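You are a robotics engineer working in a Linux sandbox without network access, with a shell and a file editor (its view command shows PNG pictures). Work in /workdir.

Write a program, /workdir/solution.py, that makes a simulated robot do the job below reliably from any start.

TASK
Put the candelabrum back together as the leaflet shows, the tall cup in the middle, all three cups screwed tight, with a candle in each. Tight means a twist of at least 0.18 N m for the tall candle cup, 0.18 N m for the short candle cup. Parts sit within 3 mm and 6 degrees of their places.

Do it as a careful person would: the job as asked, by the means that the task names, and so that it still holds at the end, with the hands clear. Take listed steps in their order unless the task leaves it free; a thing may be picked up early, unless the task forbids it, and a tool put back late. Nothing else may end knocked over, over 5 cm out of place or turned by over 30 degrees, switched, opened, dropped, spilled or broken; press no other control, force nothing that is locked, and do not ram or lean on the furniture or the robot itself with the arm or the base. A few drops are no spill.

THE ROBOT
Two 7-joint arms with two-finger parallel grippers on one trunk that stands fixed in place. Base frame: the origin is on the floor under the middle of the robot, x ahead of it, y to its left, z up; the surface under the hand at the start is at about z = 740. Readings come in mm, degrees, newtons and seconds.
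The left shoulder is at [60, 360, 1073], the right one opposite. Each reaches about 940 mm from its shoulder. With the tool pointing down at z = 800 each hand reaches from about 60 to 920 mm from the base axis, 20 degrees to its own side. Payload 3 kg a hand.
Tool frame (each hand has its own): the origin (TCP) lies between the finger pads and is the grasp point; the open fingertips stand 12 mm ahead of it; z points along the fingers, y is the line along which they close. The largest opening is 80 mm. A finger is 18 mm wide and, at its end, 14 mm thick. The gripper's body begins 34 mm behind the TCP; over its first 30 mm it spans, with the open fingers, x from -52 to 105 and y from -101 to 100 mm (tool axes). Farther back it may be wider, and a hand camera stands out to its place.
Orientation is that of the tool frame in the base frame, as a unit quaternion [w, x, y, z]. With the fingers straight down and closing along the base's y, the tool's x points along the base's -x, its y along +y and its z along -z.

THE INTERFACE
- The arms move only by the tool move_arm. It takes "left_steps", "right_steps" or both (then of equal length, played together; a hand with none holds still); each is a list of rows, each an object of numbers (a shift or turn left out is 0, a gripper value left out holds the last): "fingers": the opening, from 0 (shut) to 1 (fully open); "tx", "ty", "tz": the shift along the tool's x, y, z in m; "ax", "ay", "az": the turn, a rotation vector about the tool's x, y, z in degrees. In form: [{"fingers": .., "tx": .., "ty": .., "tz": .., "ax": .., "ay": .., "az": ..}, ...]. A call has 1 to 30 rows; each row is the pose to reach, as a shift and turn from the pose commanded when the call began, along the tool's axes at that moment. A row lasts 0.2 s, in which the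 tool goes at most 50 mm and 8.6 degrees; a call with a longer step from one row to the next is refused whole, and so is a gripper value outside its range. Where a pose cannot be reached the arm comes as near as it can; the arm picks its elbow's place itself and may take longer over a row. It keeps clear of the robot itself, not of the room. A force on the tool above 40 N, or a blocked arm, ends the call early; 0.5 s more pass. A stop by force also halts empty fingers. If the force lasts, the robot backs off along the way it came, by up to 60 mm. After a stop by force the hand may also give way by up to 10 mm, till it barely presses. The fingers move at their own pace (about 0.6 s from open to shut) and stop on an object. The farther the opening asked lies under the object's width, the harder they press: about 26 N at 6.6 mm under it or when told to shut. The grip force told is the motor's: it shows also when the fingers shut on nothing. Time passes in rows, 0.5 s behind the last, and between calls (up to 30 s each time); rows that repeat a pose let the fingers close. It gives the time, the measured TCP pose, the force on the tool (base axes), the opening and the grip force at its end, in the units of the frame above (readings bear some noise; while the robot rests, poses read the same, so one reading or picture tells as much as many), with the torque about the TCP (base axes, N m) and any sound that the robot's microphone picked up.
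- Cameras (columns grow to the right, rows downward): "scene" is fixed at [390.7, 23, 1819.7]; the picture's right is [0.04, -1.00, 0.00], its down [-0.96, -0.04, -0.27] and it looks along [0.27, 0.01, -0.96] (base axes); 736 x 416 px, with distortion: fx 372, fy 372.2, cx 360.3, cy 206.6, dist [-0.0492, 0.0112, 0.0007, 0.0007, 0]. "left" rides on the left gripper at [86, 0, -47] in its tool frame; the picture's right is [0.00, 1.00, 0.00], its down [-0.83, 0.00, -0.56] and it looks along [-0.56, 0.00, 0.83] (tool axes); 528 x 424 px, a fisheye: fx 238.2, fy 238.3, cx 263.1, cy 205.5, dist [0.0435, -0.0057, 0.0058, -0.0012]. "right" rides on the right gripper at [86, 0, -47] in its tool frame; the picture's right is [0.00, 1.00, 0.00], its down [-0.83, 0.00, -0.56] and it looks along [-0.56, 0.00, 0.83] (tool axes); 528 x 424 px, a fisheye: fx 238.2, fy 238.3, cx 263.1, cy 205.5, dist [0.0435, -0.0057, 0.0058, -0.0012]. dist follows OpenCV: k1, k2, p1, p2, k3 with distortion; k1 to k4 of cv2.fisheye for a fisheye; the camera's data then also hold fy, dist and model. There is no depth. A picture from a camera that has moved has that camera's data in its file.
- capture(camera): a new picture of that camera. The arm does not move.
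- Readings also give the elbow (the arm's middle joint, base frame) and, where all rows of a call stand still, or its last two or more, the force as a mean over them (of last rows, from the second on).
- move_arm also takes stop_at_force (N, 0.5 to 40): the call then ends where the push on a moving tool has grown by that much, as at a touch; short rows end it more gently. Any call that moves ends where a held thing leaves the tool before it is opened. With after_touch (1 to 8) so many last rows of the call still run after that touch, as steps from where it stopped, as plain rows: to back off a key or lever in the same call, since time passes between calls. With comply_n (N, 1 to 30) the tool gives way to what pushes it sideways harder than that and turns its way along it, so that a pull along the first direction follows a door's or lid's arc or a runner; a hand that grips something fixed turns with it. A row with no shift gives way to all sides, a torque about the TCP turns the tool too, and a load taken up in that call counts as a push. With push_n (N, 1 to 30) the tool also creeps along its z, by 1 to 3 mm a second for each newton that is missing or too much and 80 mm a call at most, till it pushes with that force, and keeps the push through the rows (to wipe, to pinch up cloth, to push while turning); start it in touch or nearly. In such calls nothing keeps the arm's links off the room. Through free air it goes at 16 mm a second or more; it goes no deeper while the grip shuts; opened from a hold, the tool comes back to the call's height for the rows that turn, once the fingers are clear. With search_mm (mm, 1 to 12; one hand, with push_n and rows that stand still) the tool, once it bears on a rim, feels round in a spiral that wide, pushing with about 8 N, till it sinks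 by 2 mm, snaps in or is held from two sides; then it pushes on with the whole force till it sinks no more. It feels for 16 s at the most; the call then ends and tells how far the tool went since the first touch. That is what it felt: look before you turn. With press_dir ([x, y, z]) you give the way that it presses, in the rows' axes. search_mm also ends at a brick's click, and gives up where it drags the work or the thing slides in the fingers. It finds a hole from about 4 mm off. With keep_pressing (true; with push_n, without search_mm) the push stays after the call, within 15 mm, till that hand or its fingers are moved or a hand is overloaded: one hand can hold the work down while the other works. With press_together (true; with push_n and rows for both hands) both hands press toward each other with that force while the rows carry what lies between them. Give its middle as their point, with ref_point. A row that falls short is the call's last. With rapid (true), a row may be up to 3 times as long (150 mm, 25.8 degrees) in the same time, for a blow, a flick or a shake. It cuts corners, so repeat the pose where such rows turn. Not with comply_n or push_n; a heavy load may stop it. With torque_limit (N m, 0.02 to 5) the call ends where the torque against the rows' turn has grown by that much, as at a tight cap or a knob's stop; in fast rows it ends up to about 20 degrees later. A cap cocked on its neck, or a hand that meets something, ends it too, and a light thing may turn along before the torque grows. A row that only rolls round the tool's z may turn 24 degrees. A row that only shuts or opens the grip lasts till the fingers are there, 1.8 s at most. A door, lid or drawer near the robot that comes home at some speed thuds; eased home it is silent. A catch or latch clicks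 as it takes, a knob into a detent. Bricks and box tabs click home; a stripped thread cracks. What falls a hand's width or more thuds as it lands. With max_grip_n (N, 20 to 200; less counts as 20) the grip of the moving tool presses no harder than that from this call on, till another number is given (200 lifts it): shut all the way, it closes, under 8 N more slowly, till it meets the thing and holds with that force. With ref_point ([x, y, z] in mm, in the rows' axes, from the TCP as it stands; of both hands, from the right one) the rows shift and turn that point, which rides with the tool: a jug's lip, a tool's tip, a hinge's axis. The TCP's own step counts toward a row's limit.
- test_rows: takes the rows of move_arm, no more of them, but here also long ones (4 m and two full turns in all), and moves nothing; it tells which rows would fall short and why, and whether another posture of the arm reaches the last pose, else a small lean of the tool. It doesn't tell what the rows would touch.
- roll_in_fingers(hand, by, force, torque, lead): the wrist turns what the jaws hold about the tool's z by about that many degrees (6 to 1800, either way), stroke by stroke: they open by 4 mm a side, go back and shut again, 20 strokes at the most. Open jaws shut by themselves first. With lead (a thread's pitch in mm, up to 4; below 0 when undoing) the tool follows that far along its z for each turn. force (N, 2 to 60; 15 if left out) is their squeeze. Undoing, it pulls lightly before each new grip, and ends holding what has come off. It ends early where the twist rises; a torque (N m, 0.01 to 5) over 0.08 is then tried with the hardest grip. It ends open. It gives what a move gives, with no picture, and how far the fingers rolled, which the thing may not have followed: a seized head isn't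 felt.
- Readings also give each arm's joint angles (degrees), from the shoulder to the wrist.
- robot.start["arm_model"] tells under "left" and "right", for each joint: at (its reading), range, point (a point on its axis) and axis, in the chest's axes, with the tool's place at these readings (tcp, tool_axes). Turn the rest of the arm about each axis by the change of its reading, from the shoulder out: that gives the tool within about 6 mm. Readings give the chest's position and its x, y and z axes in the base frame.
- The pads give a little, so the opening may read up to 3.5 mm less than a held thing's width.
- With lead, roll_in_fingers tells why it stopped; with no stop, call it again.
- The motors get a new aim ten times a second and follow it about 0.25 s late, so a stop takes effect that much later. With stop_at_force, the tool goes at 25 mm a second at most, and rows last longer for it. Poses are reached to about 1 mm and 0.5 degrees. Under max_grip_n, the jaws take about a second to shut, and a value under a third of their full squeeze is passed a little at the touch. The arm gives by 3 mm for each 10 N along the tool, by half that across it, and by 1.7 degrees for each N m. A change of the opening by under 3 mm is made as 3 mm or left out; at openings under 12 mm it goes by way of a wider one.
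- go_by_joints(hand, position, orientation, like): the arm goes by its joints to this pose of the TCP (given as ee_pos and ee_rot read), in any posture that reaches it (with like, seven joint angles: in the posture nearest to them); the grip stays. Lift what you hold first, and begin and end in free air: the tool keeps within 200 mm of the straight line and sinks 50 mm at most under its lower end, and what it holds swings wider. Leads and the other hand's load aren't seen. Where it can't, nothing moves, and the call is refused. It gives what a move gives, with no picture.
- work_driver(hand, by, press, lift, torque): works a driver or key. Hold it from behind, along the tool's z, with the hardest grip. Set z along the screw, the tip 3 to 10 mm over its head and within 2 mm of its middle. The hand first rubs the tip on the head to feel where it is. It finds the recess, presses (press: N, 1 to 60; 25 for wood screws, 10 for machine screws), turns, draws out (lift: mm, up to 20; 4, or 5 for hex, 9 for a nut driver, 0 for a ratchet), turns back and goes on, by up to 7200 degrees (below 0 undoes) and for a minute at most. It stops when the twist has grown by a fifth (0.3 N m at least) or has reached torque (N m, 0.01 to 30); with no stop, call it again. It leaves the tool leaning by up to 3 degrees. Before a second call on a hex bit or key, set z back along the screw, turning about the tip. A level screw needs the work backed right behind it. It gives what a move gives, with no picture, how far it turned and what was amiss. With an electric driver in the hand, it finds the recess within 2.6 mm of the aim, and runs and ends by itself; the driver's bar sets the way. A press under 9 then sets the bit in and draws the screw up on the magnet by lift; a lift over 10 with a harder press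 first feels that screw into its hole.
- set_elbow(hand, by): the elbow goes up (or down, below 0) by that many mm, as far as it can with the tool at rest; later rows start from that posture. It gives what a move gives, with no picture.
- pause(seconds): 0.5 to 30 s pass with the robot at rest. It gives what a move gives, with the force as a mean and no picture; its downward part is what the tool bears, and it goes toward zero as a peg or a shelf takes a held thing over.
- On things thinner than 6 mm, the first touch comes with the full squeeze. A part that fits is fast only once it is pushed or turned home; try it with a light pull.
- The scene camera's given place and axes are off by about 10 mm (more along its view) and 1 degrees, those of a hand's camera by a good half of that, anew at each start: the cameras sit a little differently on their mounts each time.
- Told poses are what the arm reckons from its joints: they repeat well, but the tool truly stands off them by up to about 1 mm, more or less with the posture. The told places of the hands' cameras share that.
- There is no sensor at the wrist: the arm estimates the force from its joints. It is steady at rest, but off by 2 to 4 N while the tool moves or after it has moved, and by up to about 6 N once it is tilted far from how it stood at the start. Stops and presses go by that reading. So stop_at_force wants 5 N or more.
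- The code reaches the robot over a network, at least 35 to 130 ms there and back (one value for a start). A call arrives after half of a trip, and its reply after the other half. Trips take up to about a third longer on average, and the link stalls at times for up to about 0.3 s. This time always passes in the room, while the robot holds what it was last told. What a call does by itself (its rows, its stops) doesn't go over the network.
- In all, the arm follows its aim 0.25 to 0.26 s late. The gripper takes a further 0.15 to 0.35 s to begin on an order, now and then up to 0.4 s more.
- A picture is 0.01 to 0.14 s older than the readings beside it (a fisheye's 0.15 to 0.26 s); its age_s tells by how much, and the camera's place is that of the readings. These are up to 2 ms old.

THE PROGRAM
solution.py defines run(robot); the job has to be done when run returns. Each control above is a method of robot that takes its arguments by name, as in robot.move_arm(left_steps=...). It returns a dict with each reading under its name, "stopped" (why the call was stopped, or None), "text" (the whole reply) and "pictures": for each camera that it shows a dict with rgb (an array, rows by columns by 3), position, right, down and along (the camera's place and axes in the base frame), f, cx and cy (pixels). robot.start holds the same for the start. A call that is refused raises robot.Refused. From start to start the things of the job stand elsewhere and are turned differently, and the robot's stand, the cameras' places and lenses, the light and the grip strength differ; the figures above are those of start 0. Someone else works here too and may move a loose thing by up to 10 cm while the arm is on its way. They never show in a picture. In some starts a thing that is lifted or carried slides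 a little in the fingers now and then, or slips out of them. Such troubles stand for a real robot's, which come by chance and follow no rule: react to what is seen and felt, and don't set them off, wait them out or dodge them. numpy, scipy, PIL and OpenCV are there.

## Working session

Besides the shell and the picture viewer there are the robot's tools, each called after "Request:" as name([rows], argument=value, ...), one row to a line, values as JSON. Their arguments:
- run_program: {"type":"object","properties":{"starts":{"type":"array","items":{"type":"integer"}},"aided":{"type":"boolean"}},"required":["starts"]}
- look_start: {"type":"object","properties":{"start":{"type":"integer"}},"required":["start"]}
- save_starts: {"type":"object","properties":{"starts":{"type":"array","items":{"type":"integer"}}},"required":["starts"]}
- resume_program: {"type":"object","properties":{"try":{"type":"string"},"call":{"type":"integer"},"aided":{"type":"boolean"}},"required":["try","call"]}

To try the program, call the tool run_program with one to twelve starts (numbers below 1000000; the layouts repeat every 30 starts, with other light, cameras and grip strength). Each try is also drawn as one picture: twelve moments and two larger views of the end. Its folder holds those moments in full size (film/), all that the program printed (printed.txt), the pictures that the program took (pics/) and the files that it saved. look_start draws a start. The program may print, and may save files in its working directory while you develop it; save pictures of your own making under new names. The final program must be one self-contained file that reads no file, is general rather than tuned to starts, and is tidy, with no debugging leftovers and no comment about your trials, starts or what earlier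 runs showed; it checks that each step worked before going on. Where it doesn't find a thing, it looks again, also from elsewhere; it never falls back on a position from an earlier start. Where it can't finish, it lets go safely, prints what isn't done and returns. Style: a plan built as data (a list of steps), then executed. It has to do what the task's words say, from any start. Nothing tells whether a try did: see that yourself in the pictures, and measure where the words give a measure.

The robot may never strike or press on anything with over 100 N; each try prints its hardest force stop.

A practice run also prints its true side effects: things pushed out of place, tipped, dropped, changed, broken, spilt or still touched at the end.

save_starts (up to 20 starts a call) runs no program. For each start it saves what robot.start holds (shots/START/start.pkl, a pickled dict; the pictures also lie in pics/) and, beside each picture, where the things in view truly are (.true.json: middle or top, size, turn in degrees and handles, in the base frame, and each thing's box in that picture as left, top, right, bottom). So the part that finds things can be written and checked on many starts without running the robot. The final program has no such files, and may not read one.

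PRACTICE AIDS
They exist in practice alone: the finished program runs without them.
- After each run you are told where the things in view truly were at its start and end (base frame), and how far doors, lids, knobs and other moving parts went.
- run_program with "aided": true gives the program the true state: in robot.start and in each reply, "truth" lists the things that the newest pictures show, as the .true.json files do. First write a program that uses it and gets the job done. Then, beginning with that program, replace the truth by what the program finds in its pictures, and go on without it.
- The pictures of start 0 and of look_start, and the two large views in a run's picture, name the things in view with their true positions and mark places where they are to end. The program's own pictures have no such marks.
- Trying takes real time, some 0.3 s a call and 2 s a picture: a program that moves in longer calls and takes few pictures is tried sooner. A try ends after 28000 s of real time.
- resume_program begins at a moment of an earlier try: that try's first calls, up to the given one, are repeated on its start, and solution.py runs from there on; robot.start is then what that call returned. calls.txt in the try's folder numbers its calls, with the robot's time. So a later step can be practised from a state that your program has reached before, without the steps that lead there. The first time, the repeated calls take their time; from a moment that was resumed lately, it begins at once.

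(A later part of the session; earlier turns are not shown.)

```bash
cd /workdir && sed -n 520,1020p solution.py
```

```text
def shifts(*ways, doubt=30.0):
    """Freedoms of a fit: (shift and turn for one unit, how many units it may be off)."""
    return [(np.r_[way, 0, 0, 0], doubt) for way in ways]


def turns(*axes, doubt=30.0):
    return [(np.r_[0, 0, 0, axis], doubt) for axis in axes]


def on_table(part):
    """The freedoms of a part that rests on the table."""
    round_from_above = part.stands and not part.kind.extra
    return shifts((1, 0, 0), (0, 1, 0)) + ([] if round_from_above else turns(UP))


def fit(part, views, freedoms=None, reaches=(8, 4, 2), hidden=None):
    """Moves a copy of the part till its outline lies on the pictures' edges.

    Returns the copy and the share of its visible outline that the pictures bear out.
    """
    freedoms = freedoms or on_table(part)
    ways = np.array([way for way, _ in freedoms], float)
    stiffness = np.diag([doubt ** -2.0 for _, doubt in freedoms])
    hidden = hidden or {}
    moved = np.zeros(len(ways))
    for reach in reaches:
        slopes, offsets, weights = [], [], []
        for view in views:
            points, normals, offset, clear = measure(view, part, reach, hidden.get(view))
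            flows = ways[:, None, :3] + np.cross(np.radians(ways[:, None, 3:]), points - part.middle)
            change = (view.project(points + 0.1 * flows) - view.project(points)) / 0.1
            slopes.append((change * normals).sum(2).T)
            offsets.append(offset)
            weights.append(clear)
        slopes, offsets, weights = map(np.concatenate, (slopes, offsets, weights))
        if len(offsets) < 12:
            return part, 0.0
        step = np.zeros(len(ways))
        for spread in reach * np.array([1.0, 0.6, 0.4, 0.3, 0.3]):
            trust = weights / (1 + ((offsets - slopes @ step) / spread) ** 2) ** 2
            step = np.linalg.solve(slopes.T @ (trust[:, None] * slopes) + stiffness,
                                   slopes.T @ (trust * offsets) - stiffness @ moved)
        moved += step
        shift, spin = step @ ways[:, :3], turn(step @ ways[:, 3:])
        part = replace(part, pos=part.middle + shift + spin @ (part.pos - part.middle),
                       rot=spin @ part.rot)
    return part, float(np.mean(weights * np.exp(-((offsets - slopes @ step) / 1.2) ** 2)))


def blobs(view, stuff, known=()):
    """Patches of this stuff that no known part explains.

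    Each is (middle pixel, area in pixels, the two pixels at the ends of its long axis).
    """
    mask = view.patches(stuff) & (1 - view.cover(known, 2))
    count, labels, stats, middles = cv2.connectedComponentsWithStats(mask)
    found = []
    for index in range(1, count):
        if stats[index, cv2.CC_STAT_AREA] >= 40:
            pixels = np.argwhere(labels == index)[:, ::-1] - middles[index]
            spread, axes = np.linalg.eigh(pixels.T @ pixels / len(pixels))
            half = axes[:, 1] * np.sqrt(spread[1])
            found.append((middles[index], len(pixels), (middles[index] - half, middles[index] + half)))
    return found


def seeing(views, part):
    """The views that show the part well."""
    points = part.at(part.kind.points[::7])
    return [view for view in views
            if view.shows(points).mean() > 0.8 and view.overlooks(part.middle, np.inf)]


def candidates(lost, views, known):
    """Poses in which these lost parts of one kind may rest in the views, as (support, part)."""
    kind, tilts = lost[0].kind, {tilt for part in lost for tilt in part.tilts}
    guesses = [(1.0, replace(part)) for part in lost if not part.tumbled]
    for view in views:
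        for middle, area, ends in blobs(view, kind.stuff, known):
            for tilt in tilts:
                z = resting(kind, (0, 0), 0, tilt).middle[2]
                place = view.on_level(middle, z)
                if not (280 < place[0] < 1050 and -480 < place[1] < 750):
                    continue
                yaw = yaw_of(view.on_level(ends[1], z) - view.on_level(ends[0], z))
                for way in ((yaw, yaw + 180) if 0 < tilt < 180 else (yaw if kind.extra else 0,)):
                    part = resting(kind, place, way, tilt)
                    misfit = abs(np.log(area / (view.cover([part]).sum() + 1.0)))
                    if misfit < 0.75:
                        guesses.append((misfit, part))
    tried, found = [], []
    hidden = {view: view.cover(known, 1) for view in views}
    for _, part in sorted(guesses, key=lambda guess: guess[0]):
        if any(apart(part.middle, other.middle) < 0.4 * kind.radius + 4
               and part.rot[:, 2] @ other.rot[:, 2] > 0.9 for other in tried):
            continue
        tried.append(part)
        good = seeing(views, part)
        if len(good) >= min(2, len(views)):
            part, support = fit(part, good, reaches=(12, 6, 3, 2) if kind is BASE else (6, 3, 2),
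                                hidden=hidden)
            found.append((support, part))
            tried.append(part)
    return found


# ---------------------------------------------------------------- calibrating

def calibrate(eye, free_heights=False):
    """Finds the camera's true place on the hand from marks that it saw from several poses."""
    sightings = eye.sightings
    marks = {mark: index for index, mark in enumerate({s[1]: 0 for s in sightings})}
    which = np.array([marks[s[1]] for s in sightings])
    heights = np.array([s[2] for s in sightings])
    pixels = np.array([s[3] for s in sightings])
    groups = {view: np.array([s[0] is view for s in sightings]) for view, *_ in sightings}
    places = np.array([view.on_level(pixel, z) for view, _, z, pixel in sightings])
    doubts = np.array([np.hypot(0.3, 0.3 * s[0].scale(p)) for s, p in zip(sightings, places)])
    first = np.array([places[which == index].mean(0) for index in range(len(marks))])
    first[:, 2] = 0.0

    def errors(values):
        fix, spots = values[:6], values[6:].reshape(-1, 3)
        points = spots[which] + heights[:, None] * UP
        seen = np.empty_like(pixels)
        for view, group in groups.items():
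            seen[group] = view.project(points[group], fix)
        return np.r_[((seen - pixels) / doubts[:, None]).ravel(), fix / (8, 8, 8, 1, 1, 1),
                     spots[:, 2] / (6.0 if free_heights else 0.2)]

    eye.fix = least_squares(errors, np.r_[eye.fix, first.ravel()], loss="cauchy", f_scale=2.0,
                            max_nfev=25).x[:6]
    for view in groups:
        view.maps.clear()


def calibrate_roughly(eye, views):
    """A first calibration on the middles of small brass patches."""
    marks = []
    for view in views:
        for middle, area, _ in blobs(view, "brass"):
            place = view.on_level(middle, TABLE + 12)
            size = np.sqrt(area) / view.scale(place)
            whole = view.shows(place + ring(0.8 * size, (0, 0, 0), count=12)).all()
            if whole and 14 < size < 60:
                mark = next((m for m in marks if apart(m[0][0], place) < 22), None)
                if mark is None:
                    marks.append([(place, view, middle)])
                else:
                    mark.append((place, view, middle))
    eye.sightings = [(view, index, TABLE + 12, pixel) for index, mark in enumerate(marks)
                     if len(mark) >= 3 for _, view, pixel in mark]
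    if len(eye.sightings) >= 9:
        calibrate(eye, free_heights=True)
    eye.sightings = []


def note_sighting(view, part, hidden):
    """Keeps the pixel at which this view shows the part, for calibrating."""
    seen, support = fit(part, [view], reaches=(4, 2, 2), hidden={view: hidden})
    if support > 0.6:
        view.eye.sightings.append((view, (part, part.moves), seen.middle[2], view.project(seen.middle)))


# ---------------------------------------------------------------- the room

class Room:
    """What stands on and around the table besides the parts, as maps of the distance to it."""
    CELL, CORNER, SIZE = 2.5, np.array([200.0, -600.0]), (400, 580)
    LOW_HEIGHT = 22.0           # of racks and trays
    WALL_GAP = 16.0             # between the table and the wall on its left
    LEAN = 0.42                 # how far a propped-up leaflet recedes for each mm of height

    def __init__(self, views, parts):
        x, y = np.indices(self.SIZE) * self.CELL + self.CORNER[:, None, None]
        cells = np.dstack([x, y, np.full(self.SIZE, TABLE)])
        seen, bare, bright = np.zeros((3, *self.SIZE))
        for view in views:
            pixels = view.project(cells)
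            yellow, green, warm = (sample(cv2.GaussianBlur(tone, (0, 0), 1.0), pixels)
                                   for tone in (*view.tones()[:2], view.warmth()))
            rays = cells - view.pose()[0]
            steep = ramp(-rays[..., 2] / np.linalg.norm(rays, axis=2), 0.35, 0.7)
            weight = steep * sample(view.usable() & (1 - view.cover(parts, 3)), pixels)
            seen += weight
            bare += weight * ((warm < 0.1) & (np.abs(green) < 0.06))
            bright += weight * (yellow > 0.5)
        to_part = np.min([np.hypot(x - cx, y - cy) - radius for part in parts
                          for cx, cy, radius, _ in columns(part)], 0)
        labels, _ = ndimage.label(opened((bare > 0.3 * seen) | ((seen < 0.5) & (to_part < 30)), 2))
        table = labels == np.bincount(labels[labels > 0]).argmax()
        coloured = cv2.dilate(opened(~table & (bright > 0.6 * seen), 3).astype(np.uint8), disc(4)) > 0
        labels, _ = ndimage.label(opened(~table & ~coloured, 5) & (x > 370))
        large = np.bincount(labels.ravel()) * self.CELL ** 2 > 120 ** 2
        tall = ndimage.binary_fill_holes(large[labels] & (labels > 0))
        self.wall = float(np.median(np.where(table, y, 0).max(1)[(x[:, 0] > 420) & (x[:, 0] < 800)]))
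        self.masks = opened(~table & ~tall, 5) & (x > 370), tall & (y < self.wall - 25), ~table
        self.low, self.leaning, self.edge = (
            ndimage.distance_transform_edt(~mask).astype(np.float32) * self.CELL for mask in self.masks)

    def lookup(self, distances, points):
        index = np.round((points[..., :2] - self.CORNER) / self.CELL).astype(int)
        return distances[index[..., 0].clip(0, self.SIZE[0] - 1), index[..., 1].clip(0, self.SIZE[1] - 1)]

    def distance(self, points):
        height = points[..., 2] - TABLE
        low = np.hypot(self.lookup(self.low, points), (height - self.LOW_HEIGHT).clip(0))
        drawn_back = points - self.LEAN * height[..., None] * np.array([1.0, 0.0, 0.0])
        return np.minimum(np.minimum(low, 0.9 * self.lookup(self.leaning, drawn_back)),
                          self.wall + self.WALL_GAP - points[..., 1])


def columns(part):
    """Upright cylinders (x, y, radius, top) that enclose the part."""
    kind = part.kind
    if not part.stands and not kind.extra:
        heights = np.linspace(0.3 * kind.radius, kind.height - 0.3 * kind.radius, 6)
        spine = part.at(heights[:, None] * UP)
        return np.c_[spine[:, :2], np.full(6, kind.radius + 1), spine[:, 2] + kind.radius]
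    found = []
    for piece in kind.slices:
        points = part.at(piece)
        middle = points[:, :2].mean(0)
        found.append([*middle, np.linalg.norm(points[:, :2] - middle, axis=1).max(), points[:, 2].max()])
    return np.array(found)


# ---------------------------------------------------------------- the arms
# A pose is (x, y, z, yaw, pitch): the fingers close along a level line, and lean toward yaw by
# pitch. Yaw isn't wrapped, so it also tells which way the wrist is wound.

def tool_axes(poses):
    yaw, pitch = np.radians(poses[..., 3:4]), np.radians(poses[..., 4:5])
    ahead = np.concatenate([np.cos(yaw), np.sin(yaw), 0 * yaw], -1)
    return np.stack([-np.cos(pitch) * ahead - np.sin(pitch) * UP, np.cross(UP, ahead),
                     np.sin(pitch) * ahead - np.cos(pitch) * UP], -1)


def raised(pose, by):
    return pose + np.array([0.0, 0.0, by, 0.0, 0.0])


def between(waypoints, step=14.0, spin=7.0):
    """Poses along the straight legs through these waypoints, without the first."""
    legs = []
    for a, b in zip(waypoints, waypoints[1:]):
        count = max(np.linalg.norm(b[:3] - a[:3]) / step, np.linalg.norm(b[3:] - a[3:]) / spin, 1)
        legs.append(np.linspace(a, b, int(np.ceil(count)) + 1)[1:])
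    return np.vstack(legs)


def finger_balls(opening):
    """Balls (x, y, z, radius with a margin) that cover the fingers, in the tool frame."""
    return np.array([(x, side * (opening / 2 + out), z, 5.5) for side in (1, -1) for x in (-6, 0, 6)
                     for out, z in ((3, 9), (11, 9), (11, 0), (17, -10), (23, -22), (23, -30))])


PALM_BALLS = np.array(
    [(x, y, -45, 17) for x in (-13, 0, 13) for y in np.linspace(-90, 90, 13)]
    + [(0, y, z, 31) for y in np.linspace(-78, 78, 7) for z in (-68, -95)]
    + [(-43, y, z, 14) for y in (-8, 8) for z in (-49, -61, -73)]
    + [(45, 0, -77, 14), (60, 0, -70, 14)]
    + [ball for y in (-7, 7) for ball in ((88, y, -52, 15), (97, y, -66, 17))]
    + [(0, y, -128, 40) for y in (-62, 62)] + [(0, 0, z, 58) for z in (-130, -170, -210, -250)], float)


class Arm:
    """The kinematics of one arm."""

    def __init__(self, name, start):
        model, chest = start["arm_model"][name], np.array(start["chest axes"], float)
        self.inward = -1.0 if name == "left" else 1.0
        self.first = np.array(model["at"], float)
        self.points = np.array(start["chest position"]) + np.array(model["point"]) @ chest
        self.axes = np.array(model["axis"]) @ chest
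        self.axes /= np.linalg.norm(self.axes, axis=1, keepdims=True)
        self.tcp = np.array(start[name + "_ee_pos"], float)
        self.rot = matrix_of(start[name + "_ee_rot"])
        self.shoulder = self.points[0]
        self.limits = np.array(model["range"], float) + (6, -6)
        self.limits[3] = 41, 172
        self.limits[4] = -110, 110
        self.limits[6] += 7, -7

    def chain(self, angles):
        """Points on the joints' axes, these axes, the TCP and the tool's axes, for many postures."""
        rot, shift = np.eye(3), np.zeros((len(angles), 3))
        points, axes = [], []
        for point, axis, angle in zip(self.points, self.axes, np.radians(angles - self.first).T):
            points.append(rot @ point + shift)
            cross = np.cross(np.eye(3), axis)
            rot = rot @ (np.eye(3) + np.sin(angle)[:, None, None] * cross
                         + (1 - np.cos(angle))[:, None, None] * (cross @ cross))
            axes.append(rot @ axis)
            shift = points[-1] - rot @ point
        return np.stack(points, 1), np.stack(axes, 1), rot @ self.tcp + shift, rot @ self.rot

    def improve(self, angles, poses, locked=()):
        """The least change of the joints toward these poses, and what they missed them by."""
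        points, axes, tcp, rot = self.chain(angles)
        miss = np.c_[poses[:, :3] - tcp, 150 * np.cross(rot, tool_axes(poses), axis=1).sum(2)]
        slopes = np.concatenate([np.cross(axes, tcp[:, None] - points), 300 * axes], 2)
        slopes[:, list(locked)] = 0.0
        step = np.linalg.solve(slopes @ slopes.transpose(0, 2, 1) + 30 * np.eye(7),
                               slopes @ miss[..., None])[..., 0]
        step /= np.maximum(1, np.abs(step).max(1, keepdims=True) / 0.35)
        return angles + np.degrees(step), np.linalg.norm(miss, axis=1)

    def solve(self, poses, slack=0.0):
        """The usual postures for these poses, and which of them the arm reaches with room to spare.

        In them the elbow is up, and the upper arm never points outward.
        """
        flange = poses[:, :3] - 207 * tool_axes(poses)[..., 2] - self.shoulder
        bearing = np.degrees(np.arctan2(flange[:, 1], flange[:, 0]))
        angles = np.tile([0.0, 10.0, 0.0, 115.0, 0.0, 55.0, 0.0], (len(poses), 1))
        angles[:, 0] = (bearing * self.inward).clip(3) * self.inward * np.sign(self.axes[0, 2])
        angles[:, 6] = (poses[:, 3] - bearing) * np.sign(self.axes[6, 2])
        for _ in range(16):
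            angles, miss = self.improve(angles, poses, locked=[0])
            angles[:, 3] = angles[:, 3].clip(33, 178)
        within = (angles > self.limits[:, 0] - slack) & (angles < self.limits[:, 1] + slack)
        wrist_steady = (np.abs(angles[:, 4]) < 70) | (angles[:, 5] > 20)
        return angles, within.all(1) & wrist_steady & (miss < 1.5)

    def follow(self, angles, pose):
        """The posture that the robot itself takes for a pose close by; it drifts from the usual one."""
        for _ in range(2):
            angles = self.improve(angles[None], pose[None])[0][0]
        return angles

    def has_drifted(self, angles, usual):
        """Whether the elbow is far from its usual place, or sticks out to the side more than usual."""
        now, meant = self.chain(np.array([angles, usual]))[0][:, 3] - self.shoulder
        sticks_out = -self.inward * now[1] > max(48, 12 - self.inward * meant[1])
        return sticks_out or np.linalg.norm(now - meant) > 45

    def link_balls(self, angles):
        """Balls that cover the wrist, the forearm and the elbow in these postures."""
        points, axes, tcp, rot = self.chain(angles)
        wrist, elbow = points[:, 5], points[:, 3]
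        back = axes[:, 4] * np.sign(((elbow - wrist) * axes[:, 4]).sum(1, keepdims=True))
        side = axes[:, 5] * self.inward * np.sign(self.axes[5, 1])
        middles = [(wrist + tcp - 207 * rot[..., 2]) / 2] + [
            wrist + along * back + out * side
            for along, out in ((0, 0), (0, 72), (65, 80), (130, 72), (195, 40), (260, 0), (340, 0))]
        middles += [elbow + 58 * axes[:, 3], elbow - 58 * axes[:, 3]]
        radii = np.tile([68.0, 72, 76, 72, 70, 75, 80, 85, 62, 62], (len(angles), 1))
        return np.dstack([np.stack(middles, 1), radii])

    def wound_up(self, pose):
        """The pose, turned so far clockwise that the wrist has no half turn left that way."""
        limit = (self.limits[6] * np.sign(self.axes[6, 2])).min()
        return np.r_[pose[:3], yaw_of(pose[:3] - self.shoulder) + limit + 70, pose[4]]

    def within_reach(self, pose):
        """The pose, shifted level if the arm would have to stretch or fold up for it."""
        flange = pose[:3] - 207 * tool_axes(pose)[:, 2] - self.shoulder
        out = np.hypot(*flange[:2])
        wanted = np.clip(out, 340 if flange[2] < 170 else 290, 84 + np.sqrt(700 ** 2 - flange[2] ** 2))
        return pose + np.r_[flange[:2] / out * (wanted - out), 0, 0, 0]


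def distance_to(cylinders, points):
    """How far each point is from the nearest of these upright cylinders."""
    nearest = np.full(points.shape[:-1], 500.0)
    for x, y, radius, top in cylinders:
        aside = np.hypot(points[..., 0] - x, points[..., 1] - y) - radius
        nearest = np.minimum(nearest, np.hypot(aside.clip(0), (points[..., 2] - top).clip(0)))
    return nearest


SPARE = 16.0                    # how much wider than a part the fingers open for it


class Hand:
    """One arm with its gripper and camera."""

    def __init__(self, robot, reading, name):
        self.robot, self.reading, self.name = robot, reading, name
        self.arm, self.eye = Arm(name, robot.start), Eye()
        self.held = None            # the part in the fingers
        self.hold = None            # a copy of that part, placed in the tool frame

    @property
    def pos(self):
        return np.array(self.reading[self.name + "_ee_pos"], float)

    @property
    def rot(self):
        return matrix_of(self.reading[self.name + "_ee_rot"])

    @property
    def angles(self):
        return np.array(self.reading[self.name + "_joint angles"], float)

    @property
    def opening(self):
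        return float(self.reading[self.name + "_gripper_width"])

    @property
    def pose(self):
        rot = self.rot
        yaw = yaw_of(np.cross(rot[:, 1], UP))
        wound = yaw_of(self.pos - self.arm.shoulder) + self.angles[6] * np.sign(self.arm.axes[6, 2])
        pitch = np.degrees(np.arctan2(rot[:, 2] @ heading(yaw), -rot[2, 2]))
        return np.r_[self.pos, wound + wrap(yaw - wound), pitch]

    def call(self, control, **arguments):
        """Runs one of the robot's controls; tells why it stopped, if it did."""
        try:
            self.reading.update(getattr(self.robot, control)(**arguments))
        except self.robot.Refused as refusal:
            raise Upset(f"the robot refused: {refusal}") from refusal
        stop = self.reading["stopped"]
        if self.held and (self.opening < 0.4 * self.held.kind.width or "left the tool" in (stop or "")):
            raise Dropped(self.let_slip())
        return stop

    def rows(self, rows, **options):
        return self.call("move_arm", **{self.name + "_steps": rows}, **options)

    def move(self, *waypoints, pace=36.0, opening=None, **options):
        """Goes along straight legs, so many mm to a row; tells why it stopped, if it did."""
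        poses = between([self.pose, *np.repeat(waypoints, 2, axis=0)], pace, 7.5)
        fingers = {} if opening is None else {"fingers": min(1.0, opening / 80)}
        for batch in np.array_split(poses, -(-len(poses) // 26)):
            steps = np.c_[(batch[:, :3] - self.pos) @ self.rot / 1000, turn_of(self.rot.T @ tool_axes(batch))]
            stop = self.rows([dict(zip(("tx", "ty", "tz", "ax", "ay", "az"), step), **fingers)
                              for step in steps.tolist()], **options)
            if stop:
                return stop
        return None

    def go(self, *waypoints, **options):
        """A move through free air."""
        stop = self.move(*waypoints, **options)
        if stop:
            raise Upset(f"the {self.name} hand was stopped on its way: {stop}")

    def lower(self, pose, force, pace=4.0):
        """Goes slowly toward the pose till it touches something; tells how far it fell short."""
        self.move(pose, pace=pace, stop_at_force=force)
        return self.pos[2] - pose[2]

    def take_posture(self, angles):
        """Swings the elbow round while the tool stays where it is."""
        stop = self.call("go_by_joints", hand=self.name, position=self.pos.tolist(),
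                         orientation=list(self.reading[self.name + "_ee_rot"]), like=angles.tolist())
        if stop:
            raise Upset(f"the {self.name} arm was stopped: {stop}")

    def grip(self, opening, **options):
        self.rows([{"fingers": float(min(1.0, opening / 80))}], **options)

    def roll(self, by):
        """Turns the tool clockwise about its axis; tells the twist against that, in N m."""
        self.rows([{"az": by}])
        return self.reading[self.name + "_ft_torque"][2]

    def look(self):
        picture = self.robot.capture(camera=self.name)["pictures"][self.name]
        return View(self.eye, picture, self.pos, self.rot, self.opening, self.held and self.carried())

    def carried(self):
        """The held part where it is now."""
        return self.hold.riding(self.pos, self.rot)

    def let_slip(self):
        """Notes that the held part is gone from the fingers; returns it."""
        part, self.held, self.hold = self.held, None, None
        below = resting(part.kind, self.pos)
        part.pos, part.rot, part.state, part.tumbled = below.pos, below.rot, "lost", True
        return part

    def release(self):
        """Opens the fingers; returns the part that they held."""
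        part, carried, opening = self.held, self.carried(), opening_for(self.hold)
        self.held = self.hold = None
        part.pos, part.rot, part.state = carried.pos, carried.rot, "loose"
        part.moves += 1
        self.grip(opening)
        return part


def askew(hold):
    """The angle between the held part's axis and the faces of the fingers."""
    return np.degrees(np.arcsin(min(1.0, abs(hold.rot[1, 2]))))


def by_ends(hold):
    return askew(hold) > 60


def width_of(hold):
    """The opening at which the fingers meet the part."""
    angle = np.radians(askew(hold))
    return hold.kind.height if by_ends(hold) else (hold.kind.width + 18 * np.sin(angle)) / np.cos(angle)
```

```bash
cd /workdir && sed -n 1020,1560p solution.py
```

```text
def opening_for(hold):
    return min(80.0, width_of(hold) + SPARE)


def hold_of(part, pose):
    """The part in the tool frame once the fingers have shut on it at this pose, and centred it."""
    axes = tool_axes(pose)
    hold = replace(part, pos=(part.pos - pose[:3]) @ axes, rot=axes.T @ part.rot, state="held")
    gripped = hold.middle if by_ends(hold) else hold.at((0, 0, -hold.pos @ hold.rot[:, 2]))
    hold.pos[1] -= gripped[1]
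    return hold


# ---------------------------------------------------------------- getting about

PARKED = {"left": np.array([370.0, 400.0, 1100.0, 0.0, 0.0]),
          "right": np.array([380.0, -480.0, 1100.0, 0.0, 0.0])}
YAWS = np.arange(-270, 271, 15)
HALF_TURNS = np.arange(-360, 361, 180)
PITCHES = (0, 12, -12, 24, -24, -35, -30, -47)  # of grasps on parts that stand
TIPPING_PITCHES = (24, -48, 20, 29, -44, -53)   # and of those that stand a lying part up
FINE_YAWS = np.arange(-270, 271, 5)
FINE_PITCHES = sorted(range(-64, 45, 4), key=abs)


def grasp_poses(part, yaws, pitch, grip, aside=0.0):
    """Poses that take the part so far over its foot, and so far aside of the middle of the pads."""
    poses = np.array([(0.0, 0.0, 0.0, yaw, pitch) for yaw in np.ravel(yaws)])
    across, closing, along = np.moveaxis(tool_axes(poses), 2, 0)
    aim = part.middle if by_ends(hold_of(part, poses[0])) else part.at((0, 0, grip))
    poses[:, :3] = aim - (5 if part.stands else 6.5) * along + aside * np.cross(closing, UP)
    poses[:, 2] = np.maximum(poses[:, 2], part.span[0] + 2.2 - 12 * along[:, 2] + 9 * np.abs(across[:, 2]))
    return poses


def grasp_sets(part, fine=False):
    """Sets of like poses that take the part, the most useful first; fine ones serve in tight places.

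    A part that lies is best taken aslant, to be stood up. Else it's taken from above to be laid
    elsewhere: by its sides, by its ends or askew.
    """
    kind, pitches = part.kind, FINE_PITCHES if fine else PITCHES
    if part.stands:
        yaws = FINE_YAWS if fine else YAWS
        if kind is ARM:
            yaws = yaw_of(part.rot[:, 0]) + np.add.outer(HALF_TURNS, np.arange(-36, 37, 6 if fine else 12))
        sets = [(yaws, pitch, kind.grip, aside) for aside in ((0, 4, -4) if fine else (0,))
                for pitch in pitches]
    else:
        to_top = yaw_of(part.rot[:, 2])
        sets = [(to_top + HALF_TURNS[int(pitch > 0)::2], pitch, kind.grip) for pitch in TIPPING_PITCHES]
        turned = ([0], [90], [18, -18], [36, -36]) if part.tilt > 75 else ([0],)
        sets += [(to_top + np.add.outer(HALF_TURNS, by), pitch, grip)
                 for by in turned for grip in (kind.grip, *kind.other_grips) for pitch in pitches]
    for arguments in sets:
        yield grasp_poses(part, *arguments)


def hover_over(part):
    """How far over the grasp the fingers are clear of the part, and the camera has it in view."""
    top = TABLE + ROD.height if part.kind is BASE else part.span[1]
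    return max(40.0, top + 25 - part.at((0, 0, part.kind.grip))[2])


def upright_pitch(hold):
    """The pitch at which the held part stands upright; held by its ends, it never does."""
    return 180.0 if by_ends(hold) else float(np.degrees(np.arctan2(-hold.rot[0, 2], -hold.rot[2, 2])))


def resting_pitches(part, hold):
    """The pitches at which the held part may be let go: upright, so that it falls upright, or as it lay."""
    upright = upright_pitch(hold)
    pitches = [pitch for pitch in dict.fromkeys(np.clip(upright, (-72, -55, -44), (48, 29, 24)))
               if abs(pitch - upright) < 0.7 * part.kind.tipping and askew(hold) < 10]
    if not part.stands:
        pitches.append(0.0 if by_ends(hold) else upright - np.sign(upright) * max(part.kind.tilts))
    return pitches


def held_at(hold, foot, yaw):
    """The pose that brings the held part, upright, with its foot to this point."""
    pose = np.array([0.0, 0.0, 0.0, yaw, upright_pitch(hold)])
    pose[:3] = foot - tool_axes(pose) @ hold.pos
    return pose


def set_down_at(hold, spot, yaw, pitch):
    """The pose at which the held part touches the table with its middle over this spot."""
    pose = np.array([0.0, 0.0, 0.0, yaw, pitch])
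    there = hold.riding(np.zeros(3), tool_axes(pose))
    pose[:3] = *(spot - there.middle)[:2], TABLE - there.span[0]
    return pose


def routes(arm, start, goal, lowest):
    """Ways from start to goal: up, across and down.

    Some level the tool on top, and some halt there to turn the wrist.
    """
    if apart(start, goal) < 25:
        yield [goal]
    in_front = arm.shoulder + 480 * heading(20 * arm.inward)
    for height in np.arange(max(start[2], goal[2], lowest), 1135, 30):
        for level in (False, True) if max(abs(start[4]), abs(goal[4])) > 22 else (False,):
            ends = [arm.within_reach(np.r_[pose[:2], height, pose[3], 0 if level else pose[4]])
                    for pose in (start, goal)]
            up, down = ([raised(pose, min(45, height - pose[2]))] if level else [] for pose in (start, goal))
            yield [*up, *ends, *down, goal]
            for halt in ((start + goal) / 2, in_front):
                swings = [yaw_of(halt[:3] - arm.shoulder) - yaw_of(end[:3] - arm.shoulder) for end in ends]
                halts = [arm.within_reach(np.r_[halt[:2], height, end[3] + swing, end[4]])
                         for end, swing in zip(ends, swings)]
                yield [*up, ends[0], *halts, ends[1], *down, goal]


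class Bench:
    """What is known of the table, and how the hands get about over it."""

    def __init__(self, robot):
        reading = dict(robot.start)
        self.left, self.right = self.hands = [Hand(robot, reading, name) for name in HANDS]
        self.parts = []
        self.room = None
        self.hard_pressed = False       # whether the usual grasps and margins have left no way

    @property
    def least_gap(self):
        """The clearance that a pose needs; the balls that stand for the hand are 5 mm too large."""
        return -3.0 if self.hard_pressed else 1.0

    def other(self, hand):
        return self.right if hand is self.left else self.left

    def standing(self, but=None):
        """All parts that no hand holds."""
        return [part for part in self.parts if part.state != "held" and part is not but]

    def clearance(self, hand, poses, opening, parts, hold=None, target=None, slack=0.0):
        """The room left around the hand, its load and its arm at each pose; -100 if out of reach.

        The target is a part that only the fingers may touch. Slack widens the joints' limits.
        """
        angles, reached = hand.arm.solve(poses, slack)
        gaps = np.full(len(poses), -100.0)
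        if not reached.any():
            return gaps
        poses, links = poses[reached], hand.arm.link_balls(angles[reached])
        tips = finger_balls(opening)
        if hold is not None:
            points = hold.at(hold.kind.points[::5])
            tips = np.vstack([tips, np.c_[points, np.full(len(points), 3.0)]])
        balls = np.vstack([tips, PALM_BALLS])
        middles = poses[:, None, :3] + balls[:, :3] @ tool_axes(poses).transpose(0, 2, 1)
        middles = np.concatenate([middles, links[..., :3]], 1)
        distance = distance_to([c for part in parts for c in columns(part)], middles)
        if self.room:
            distance = np.minimum(distance, self.room.distance(middles))
        body = distance[:, len(tips):]
        np.minimum(body, middles[:, len(tips):, 2] - TABLE, out=body)
        idle = self.other(hand)
        parked = PARKED[idle.name]
        for *middle, radius in [(*raised(parked, 70)[:3], 125),
                                *idle.arm.link_balls(idle.arm.solve(parked[None])[0])[0]]:
            np.minimum(body, np.linalg.norm(middles[:, len(tips):] - middle, axis=2) - radius, out=body)
        if target is not None:
            palm = slice(len(tips), len(balls))
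            to_target = cKDTree(target.at(target.kind.points)).query(middles[:, palm])[0]
            distance[:, palm][to_target < balls[palm, 3] - 2] = 0.0
        gaps[reached] = (distance - np.r_[balls[:, 3], links[0, :, 3]]).min(1)
        return gaps

    def easy(self, hand, poses, lift, opening, parts, sweep=(), hold=None, target=None):
        """Those of the poses that the hand can get to and go down to, each with its least clearance.

        They also have room to turn by the angles of the sweep. Roomy ones that need little turning
        come first.
        """
        ways = [raised(poses, lift * share) for share in (0.0, 0.4, 1.0)]
        ways += [poses + (0, 0, 0, by, 0) for by in sweep]
        gaps = self.clearance(hand, np.vstack(ways), opening, parts, hold, target)
        gaps = gaps.reshape(len(ways), -1).min(0)
        turning = (np.abs(poses[:, 3] - hand.pose[3])
                   + 0.5 * np.abs(poses[:, 3] - yaw_of(poses[0, :3] - hand.arm.shoulder)))
        cut_off = []
        for index in np.argsort(turning / 22 - np.minimum(gaps, 18)):
            if gaps[index] > self.least_gap and all(abs(poses[index, 3] - yaw) > 20 for yaw in cut_off):
                if any(self.free_routes(hand, PARKED[hand.name], ways[2][index], opening, parts, hold)):
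                    yield poses[index], gaps[index]
                else:
                    cut_off.append(poses[index, 3])

    def free_routes(self, hand, start, goal, opening, parts, hold, slack=0.0):
        """Routes that have room all along, each better than the one before."""
        at_ends = self.clearance(hand, np.array([start, goal]), opening, parts, hold, slack=slack)
        lowest = TABLE + 100 + (hold.at(hold.kind.points)[:, 2].max() if hold else 0)
        best = -np.inf
        for route in routes(hand.arm, start, goal, lowest):
            poses = between([start, *route])
            if 25 - 0.25 * len(poses) < best:
                continue
            gaps = self.clearance(hand, poses, opening, parts, hold, slack=slack)
            off = [np.linalg.norm((poses - end) * (1, 1, 0, 1.5, 1.5), axis=1) for end in (start, goal)]
            if at_ends[0] == -100:
                gaps[(gaps == -100) & (np.linalg.norm(poses - start, axis=1) < 60)] = 25
            excused = np.max([(25 - max(gap, 0)) * ramp(d, 70, 10) for gap, d in zip(at_ends, off)], 0)
            score = min(25, (gaps + excused.clip(0)).min()) - 0.25 * len(poses)
            if gaps.min() >= max(min(self.least_gap - 1, *at_ends) - 1, -20) and score > best:
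                best = score
                yield route

    def travel(self, hand, goal, opening=None):
        """Goes to the goal by a free route, the other hand parked."""
        idle, parked = self.other(hand), PARKED[hand.name]
        if goal is not parked and apart(idle.pos, PARKED[idle.name]) > 30:
            self.travel(idle, PARKED[idle.name])
        width = max(hand.opening, opening or 0)
        for stops in ((hand.pose, goal), (hand.pose, parked, goal)):
            legs = [list(self.free_routes(hand, *ends, width, self.standing(), hand.hold, slack=1.5))
                    for ends in zip(stops, stops[1:])]
            if all(legs):
                break
        else:
            raise NoWay(f"there is no free way for the {hand.name} hand")
        route = [corner for leg in legs for corner in leg[-1]]
        options = dict(pace=34.0 if hand.held else 42.0, opening=opening)
        ahead, angles = [], hand.angles
        for start, corner in zip([hand.pose, *route], route):
            poses = between([start, corner])
            gaps = self.clearance(hand, poses, width, self.standing(), hand.hold)
            for pose, usual, gap in zip(poses, hand.arm.solve(poses)[0], gaps):
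                angles = hand.arm.follow(angles, pose)
                if gap > 15 and hand.arm.has_drifted(angles, usual):
                    hand.go(*ahead, pose, **options)
                    hand.take_posture(usual)
                    ahead, angles = [], usual
            ahead.append(corner)
        hand.go(*ahead, **options)


# ---------------------------------------------------------------- keeping track of the parts

OUTLOOKS = {                    # (x, y, yaw, pitch) from which the cameras cover the table
    "right": ((430, -150, 0, -20), (520, -130, 80, -15), (720, -170, 80, -10), (700, -130, 0, -10),
              (620, -90, -70, -15)),
    "left": ((440, 360, 0, -20), (500, 300, -85, -15), (720, 320, -85, -10), (720, 380, 0, -10),
             (740, 300, 80, -10), (520, 270, 80, -15), (660, 170, 0, -10))}
OUTLOOK_HEIGHT = 1030.0
PAST_THE_FINGERS = ((14, 0), (45, 0), (40, 50), (40, -50))      # (how far, which way) the hand shifts
BESIDE_THE_ARM = ((30, 90), (30, -90), (45, 70), (45, -70))     # for a free view of a post


def outlooks(hand, height=OUTLOOK_HEIGHT, aside=0.0):
    return [hand.arm.within_reach(np.array([x, y + aside * hand.arm.inward, height, yaw, pitch], float))
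            for x, y, yaw, pitch in OUTLOOKS[hand.name]]


def gap_between(a, b):
    """How far two parts are apart as seen from above."""
    a, b = columns(a)[:, None], columns(b)[None]
    return (np.linalg.norm(a[..., :2] - b[..., :2], axis=2) - a[..., 2] - b[..., 2]).min()


class Lookout(Bench):
    """Finds the parts, and notices when they are moved."""

    def __init__(self, robot):
        super().__init__(robot)
        self.parts = [replace(resting(kind, (-500, 0), tilt=kind.tilts[0]), state="lost")
                      for kind, count in INVENTORY.items() for _ in range(count)]
        self.base = self.parts[0]
        self.rod = Part(ROD, self.base.pos, state="fitted")
        self.parts.append(self.rod)
        self.seats = {self.rod: (MIDDLE, 0.0)}      # each fitted part's post and height
        self.swing = 0.0                            # the direction of the cross arm
        self.oddities = []                          # places of patches that have been looked into

    def which(self, *states):
        return [part for part in self.parts if part.state in states]

    def post(self, side):
        """The point of the table under the rod, or under one of the cross arm's studs."""
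        return self.base.pos + side * STUD_OUT * heading(self.swing)

    def seated(self, kind, side, height):
        return Part(kind, self.post(side) + height * UP, turn(self.swing * UP), "fitted")

    def arrange(self):
        """Moves the fitted parts along with the base and the cross arm."""
        for part, seat in self.seats.items():
            placed = self.seated(part.kind, *seat)
            part.pos, part.rot, part.state = placed.pos, placed.rot, "fitted"

    def put(self, part, seen):
        part.moves += part.state == "lost" or apart(part.middle, seen.middle) > 6
        part.pos, part.rot, part.state = seen.pos, seen.rot, "loose"
        self.arrange()

    def hiding(self, view, part):
        """A mask of where other parts cover this one, or blend in with it."""
        camera = view.pose()[0]
        far = np.linalg.norm(part.middle - camera)
        return view.cover([other for other in self.which("loose", "fitted") if other is not part and (
            other.kind.stuff == part.kind.stuff or np.linalg.norm(other.middle - camera) < far)], 1)

    def refit(self, part, views, freedoms=None, reaches=(5, 3, 2)):
        return fit(part, views, freedoms, reaches, {view: self.hiding(view, part) for view in views})

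    def survey(self):
        """Looks the table over, calibrates the cameras, finds the parts and maps the room."""
        views = []
        for hand in (self.right, self.left):
            own = []
            for pose in outlooks(hand):
                self.travel(hand, pose)
                own.append(hand.look())
            hand.eye.learn_colours(own)
            calibrate_roughly(hand.eye, own)
            views += own
        self.identify(views)
        for part in self.which("loose"):
            for view in seeing(views, part):
                note_sighting(view, part, self.hiding(view, part))
        for hand in self.hands:
            calibrate(hand.eye)
        for part in self.which("loose"):
            self.put(part, self.refit(part, seeing(views, part))[0])
        self.identify(views)
        self.room = Room(views, self.which("loose", "fitted"))
        if self.which("lost"):
            self.find_lost(self.left)
            self.room = Room(views, self.parts)

    def identify(self, views):
        """Looks for the lost parts in these views: first for the large ones, then for the small."""
        for large in (True, False):
            lost = [part for part in self.which("lost") if (part.kind in (BASE, ARM)) == large]
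            known = self.which("loose") if self.base.state == "lost" else self.which("loose", "fitted")
            found = [entry for kind in dict.fromkeys(part.kind for part in lost)
                     for entry in candidates([part for part in lost if part.kind is kind], views, known)]
            for support, seen in sorted(found, key=lambda entry: -entry[0] - 0.07 * entry[1].as_usual):
                wanted = [part for part in lost if part.kind is seen.kind and part.state == "lost"]
                if (wanted and support > self.proof_needed(seen)
                        and all(gap_between(seen, other) > -8 for other in self.which("loose"))):
                    self.put(min(wanted, key=lambda part: apart(part.middle, seen.middle)), seen)

    def proof_needed(self, seen):
        """The support that a find needs: more if it's off the bare table, or has fallen over."""
        if self.room and self.room.lookup(self.room.leaning, seen.middle) == 0:
            return 1.0
        if self.room and self.room.lookup(self.room.low, seen.middle) == 0:
            return 0.68
        return 0.25 if seen.kind is BASE else 0.42 if seen.as_usual else 0.55

    def strays(self, view):
        """(stuff, place) for the patches on the bare table that no known part explains."""
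        known = self.which("loose", "fitted")
        for stuff in ("brass", "ruby", "wax", "marble"):
            for middle, area, _ in blobs(view, stuff, known):
                place = view.on_level(middle, TABLE + 15)
                size = np.sqrt(area) / view.scale(place)
                if (size > (45 if stuff == "marble" else 14) and view.overlooks(place)
                        and self.room.lookup(self.room.edge, place) > 20
                        and distance_to(np.vstack([columns(part) for part in known]), place) > 8
                        and all(apart(place, other) > 25 for other in self.oddities)):
                    self.oddities.append(place)
                    yield stuff, place

    def is_there(self, part, view):
        """Whether the picture shows the part where it should be; None if it can't tell."""
        hidden, own = self.hiding(view, part), view.cover([part]) > 0
        votes = view.votes(part.kind.stuff, hidden)[own]
        if (not view.overlooks(part.middle) or view.shows(part.at(part.kind.points)).mean() < 0.6
                or np.abs(votes).sum() <= 0.5 * own.sum()):
            return None
        if votes.sum() > (0.3 if part is self.base else -0.1) * np.abs(votes).sum():
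            return True
        seen, support = fit(part, [view], reaches=(5, 3, 2), hidden={view: hidden})
        return support > 0.3 and apart(seen.middle, part.middle) < 8

    def follow_base(self, view):
        """Shifts the model of the base to where the picture shows it; tells whether it had to."""
        seen, support = self.refit(self.base, [view], reaches=(18, 9, 4, 2))
        unmoved = self.refit(self.base, [view], shifts((1, 0, 0), (0, 1, 0), doubt=0.3), (3, 2))[1]
        moved = support > max(0.35, unmoved + 0.15) and apart(seen.pos, self.base.pos) > 5
        if moved:
            self.put(self.base, seen)
        return moved

    def follow_swing(self, view):
        """Turns the model of the fitted cross arm to where the picture shows it; tells by how much."""
        riders = [part for part, (post, _) in self.seats.items()
                  if part.kind is ARM or (post != MIDDLE and part.kind.stuff == "brass")]
        others = [part for part in self.which("loose", "fitted") if part not in (self.base, *riders)]
        votes = view.votes("brass", view.cover(others, 1))

        def agreement(by):
            spin, foot = turn(by * UP), self.base.pos
            return votes[view.cover([replace(part, pos=foot + spin @ (part.pos - foot), rot=spin @ part.rot)
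                                     for part in riders]) > 0].sum()

        rough = max(range(-90, 91, 3), key=lambda by: agreement(by) - 3 * abs(by))
        by = max(rough + np.arange(-2, 2.1, 0.5), key=agreement)
        if abs(by) <= 2 or agreement(by) <= max(0, agreement(0) + 150):
            return 0.0
        self.swing += by
        self.arrange()
        return by

    def look(self, hand):
        """Takes a picture and holds the parts against it; none may have been moved."""
        view = hand.look()
        over_base = apart(hand.pos, self.base.pos) < 150 and hand.pos[2] > TABLE + 190
        if over_base and self.is_there(self.base, view) is not False:
            if self.follow_base(view):
                raise Upset("the marble base has shifted")
            if self.cross_arm().state == "fitted" and abs(self.follow_swing(view)) > 7:
                raise Upset("the cross arm has turned")
        there = {part: self.is_there(part, view) for part in self.which("loose")}
        before = {part: part.middle for part in there}
        for part in there:
            if there[part] is False:
                part.state = "lost"
        self.identify([view])
        for stuff, place in list(self.strays(view)):
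            for part in there:
                if (there[part] is None and part.kind.stuff == stuff
                        and apart(part.middle, place) < 115 + part.kind.radius):
                    part.state = "lost"
        for part, place in before.items():
            if part.state == "lost" or apart(part.middle, place) > 6:
                raise Upset(f"the {part.kind.name} isn't where it was")
        return view

    def examine(self, part, view):
        """Takes a part's pose from a close picture; one that may have fallen over is tried in all poses."""
        guesses = [part]
        if part.tumbled:
            guesses += [resting(part.kind, part.middle, yaw, tilt, part.span[0])
                        for tilt in part.kind.tilts for yaw in range(0, 360, 45 if tilt else 360)]
        hidden, axis = {view: self.hiding(view, part)}, part.rot[:, 2]
        seen, support = max((fit(guess, [view], reaches=(5, 3, 2), hidden=hidden) for guess in guesses),
                            key=lambda entry: entry[1] + 0.04 * (entry[0].rot[:, 2] @ axis > 0.9))
        if support < (0.2 if part is self.base else 0.4):
            part.state, part.tumbled = "lost", part.moves > 1
            raise Upset(f"the {part.kind.name} doesn't look as expected")
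        self.put(part, seen)
        part.tumbled = False
        if seen.rot[:, 2] @ axis < 0.95:
            raise Upset(f"the {part.kind.name} lies otherwise than it seemed to")

    def find_lost(self, hand):
        """Looks from one place after another till all parts are found, with this hand first."""
        if not self.which("lost"):
            return
        last = self.which("lost")[0].middle
        height = max(OUTLOOK_HEIGHT - 40, 45 + max(part.span[1] for part in self.standing()))
        height += 55 if hand.held else 0
        places = [(hand, hand.arm.within_reach(np.r_[(last - 30 * heading(yaw))[:2], height, yaw, -10]))
                  for yaw in yaw_of(last - hand.arm.shoulder) + hand.arm.inward * np.array([0, 90])
                  if last[0] > 0]
        for aside in (0.0, 70.0):
            for looker in sorted(self.hands, key=lambda each: apart(each.arm.shoulder, last)):
                poses = outlooks(looker, max(height, OUTLOOK_HEIGHT), aside)
                places += [(looker, pose) for pose in sorted(poses, key=lambda pose: apart(pose, last))]
        views = []
        for looker, pose in places:
            try:
                self.travel(looker, pose)
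            except NoWay:
                continue
            views.append(looker.look())
            self.identify(views[-6:])
            if not self.which("lost"):
                return
            for part in self.which("lost"):
                part.tumbled |= len(views) >= 2
        raise Failed("can't find the " + " and the ".join(part.kind.name for part in self.which("lost")))

    def topmost(self, side):
        """What the next part goes onto at this post: the bright threaded end of the rod or stud, or a cup."""
        stack = [part for part, (post, _) in self.seats.items() if post == side and part.kind.hole]
        if stack and stack[-1].kind in CUPS:
            return stack[-1]
        radius, top = (ROD if side == MIDDLE else STUD).profile[-1]
        top += 0.0 if side == MIDDLE else self.cross_arm().pos[2] - TABLE
        foot = max([top - 15.2] + [part.pos[2] + part.kind.hole[1] - TABLE for part in stack])
        end = Kind("end of the post", "steel", ((radius, foot), (radius, top - 0.5), (radius - 0.5, top)))
        return self.seated(end, side, 0.0)

    def cross_arm(self):
        return next(part for part in self.parts if part.kind is ARM)

    def aim(self, hand, side, hover):
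        """Where the top of this post is, seen from near this pose; the hand shifts till the post shows."""
        asides = BESIDE_THE_ARM if hand.held is self.cross_arm() else PAST_THE_FINGERS
        poses = np.array([hover + np.r_[far * heading(hover[3] + by), 0, 0] for far, by in asides])
        gaps = self.clearance(hand, poses, hand.opening, self.standing(), hand.hold)
        for pose in [*poses[gaps > 2], hover]:
            self.travel(hand, pose)
            view = self.look(hand)
            if hand.held:
                self.check_hold(hand, view)
            top = self.find_post(view, side)
            if top is not None:
                return top
        self.base.state = "lost"
        raise Upset(f"the {self.topmost(side).kind.name} isn't to be seen")

    def find_post(self, view, side):
        """Where the top of this post is by this picture; None if it doesn't show clearly."""
        top = self.topmost(side)
        hidden = {view: self.hiding(view, top)} if top.kind in CUPS else None
        seen, support = max((fit(replace(top, pos=top.at((x, y, 0))), [view],
                                 shifts((1, 0, 0), (0, 1, 0), doubt=2.0), (5, 3, 2, 2), hidden)
                             for x in (0, -3, 3) for y in (0, -3, 3, -6, 6)),
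                            key=lambda entry: entry[1] - 0.02 * apart(entry[0].pos, top.pos))
        if support < 0.45 or view.shows(top.at(top.kind.points)).mean() < 0.5:
            return None
        if side == MIDDLE:
            self.put(self.base, replace(self.base, pos=self.base.pos + seen.pos - top.pos))
        else:
            self.swing += wrap(yaw_of(side * (seen.pos - self.base.pos)) - self.swing)
            self.arrange()
        return seen.at((0, 0, seen.kind.height))

    def check_hold(self, hand, view):
        """Takes the held part's place between the fingers from the picture, and follows it if it has slid."""
        bare, part = View(hand.eye, view.lens, view.tool_pos, view.tool_rot, view.opening), hand.carried()
        across = shifts(hand.rot[:, 1], doubt=0.5) + (turns(UP, doubt=3.0) if part.kind is ARM else [])
        sliding = shifts(UP, doubt=3.0) + shifts(hand.rot[:, 0], doubt=0.3) + turns(hand.rot[:, 1], doubt=2.0)
        seen, support = fit(part, [bare], across, (12, 6, 3, 2) if part.kind is ARM else (3, 2))
        slid, better = fit(part, [bare], across + sliding, (14, 7, 3, 2))
        slide = np.abs(slid.at(part.kind.points) - part.at(part.kind.points)).max()
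        if better > support + 0.15 and slide > 2.5:
            seen, support = slid, better
        if support >= 0.4:
            hand.hold = replace(seen, pos=(seen.pos - hand.pos) @ hand.rot, rot=hand.rot.T @ seen.rot)

    def is_seated(self, part, view):
        """Whether the picture shows a fitted part at its place, rather than higher up or not at all."""
```

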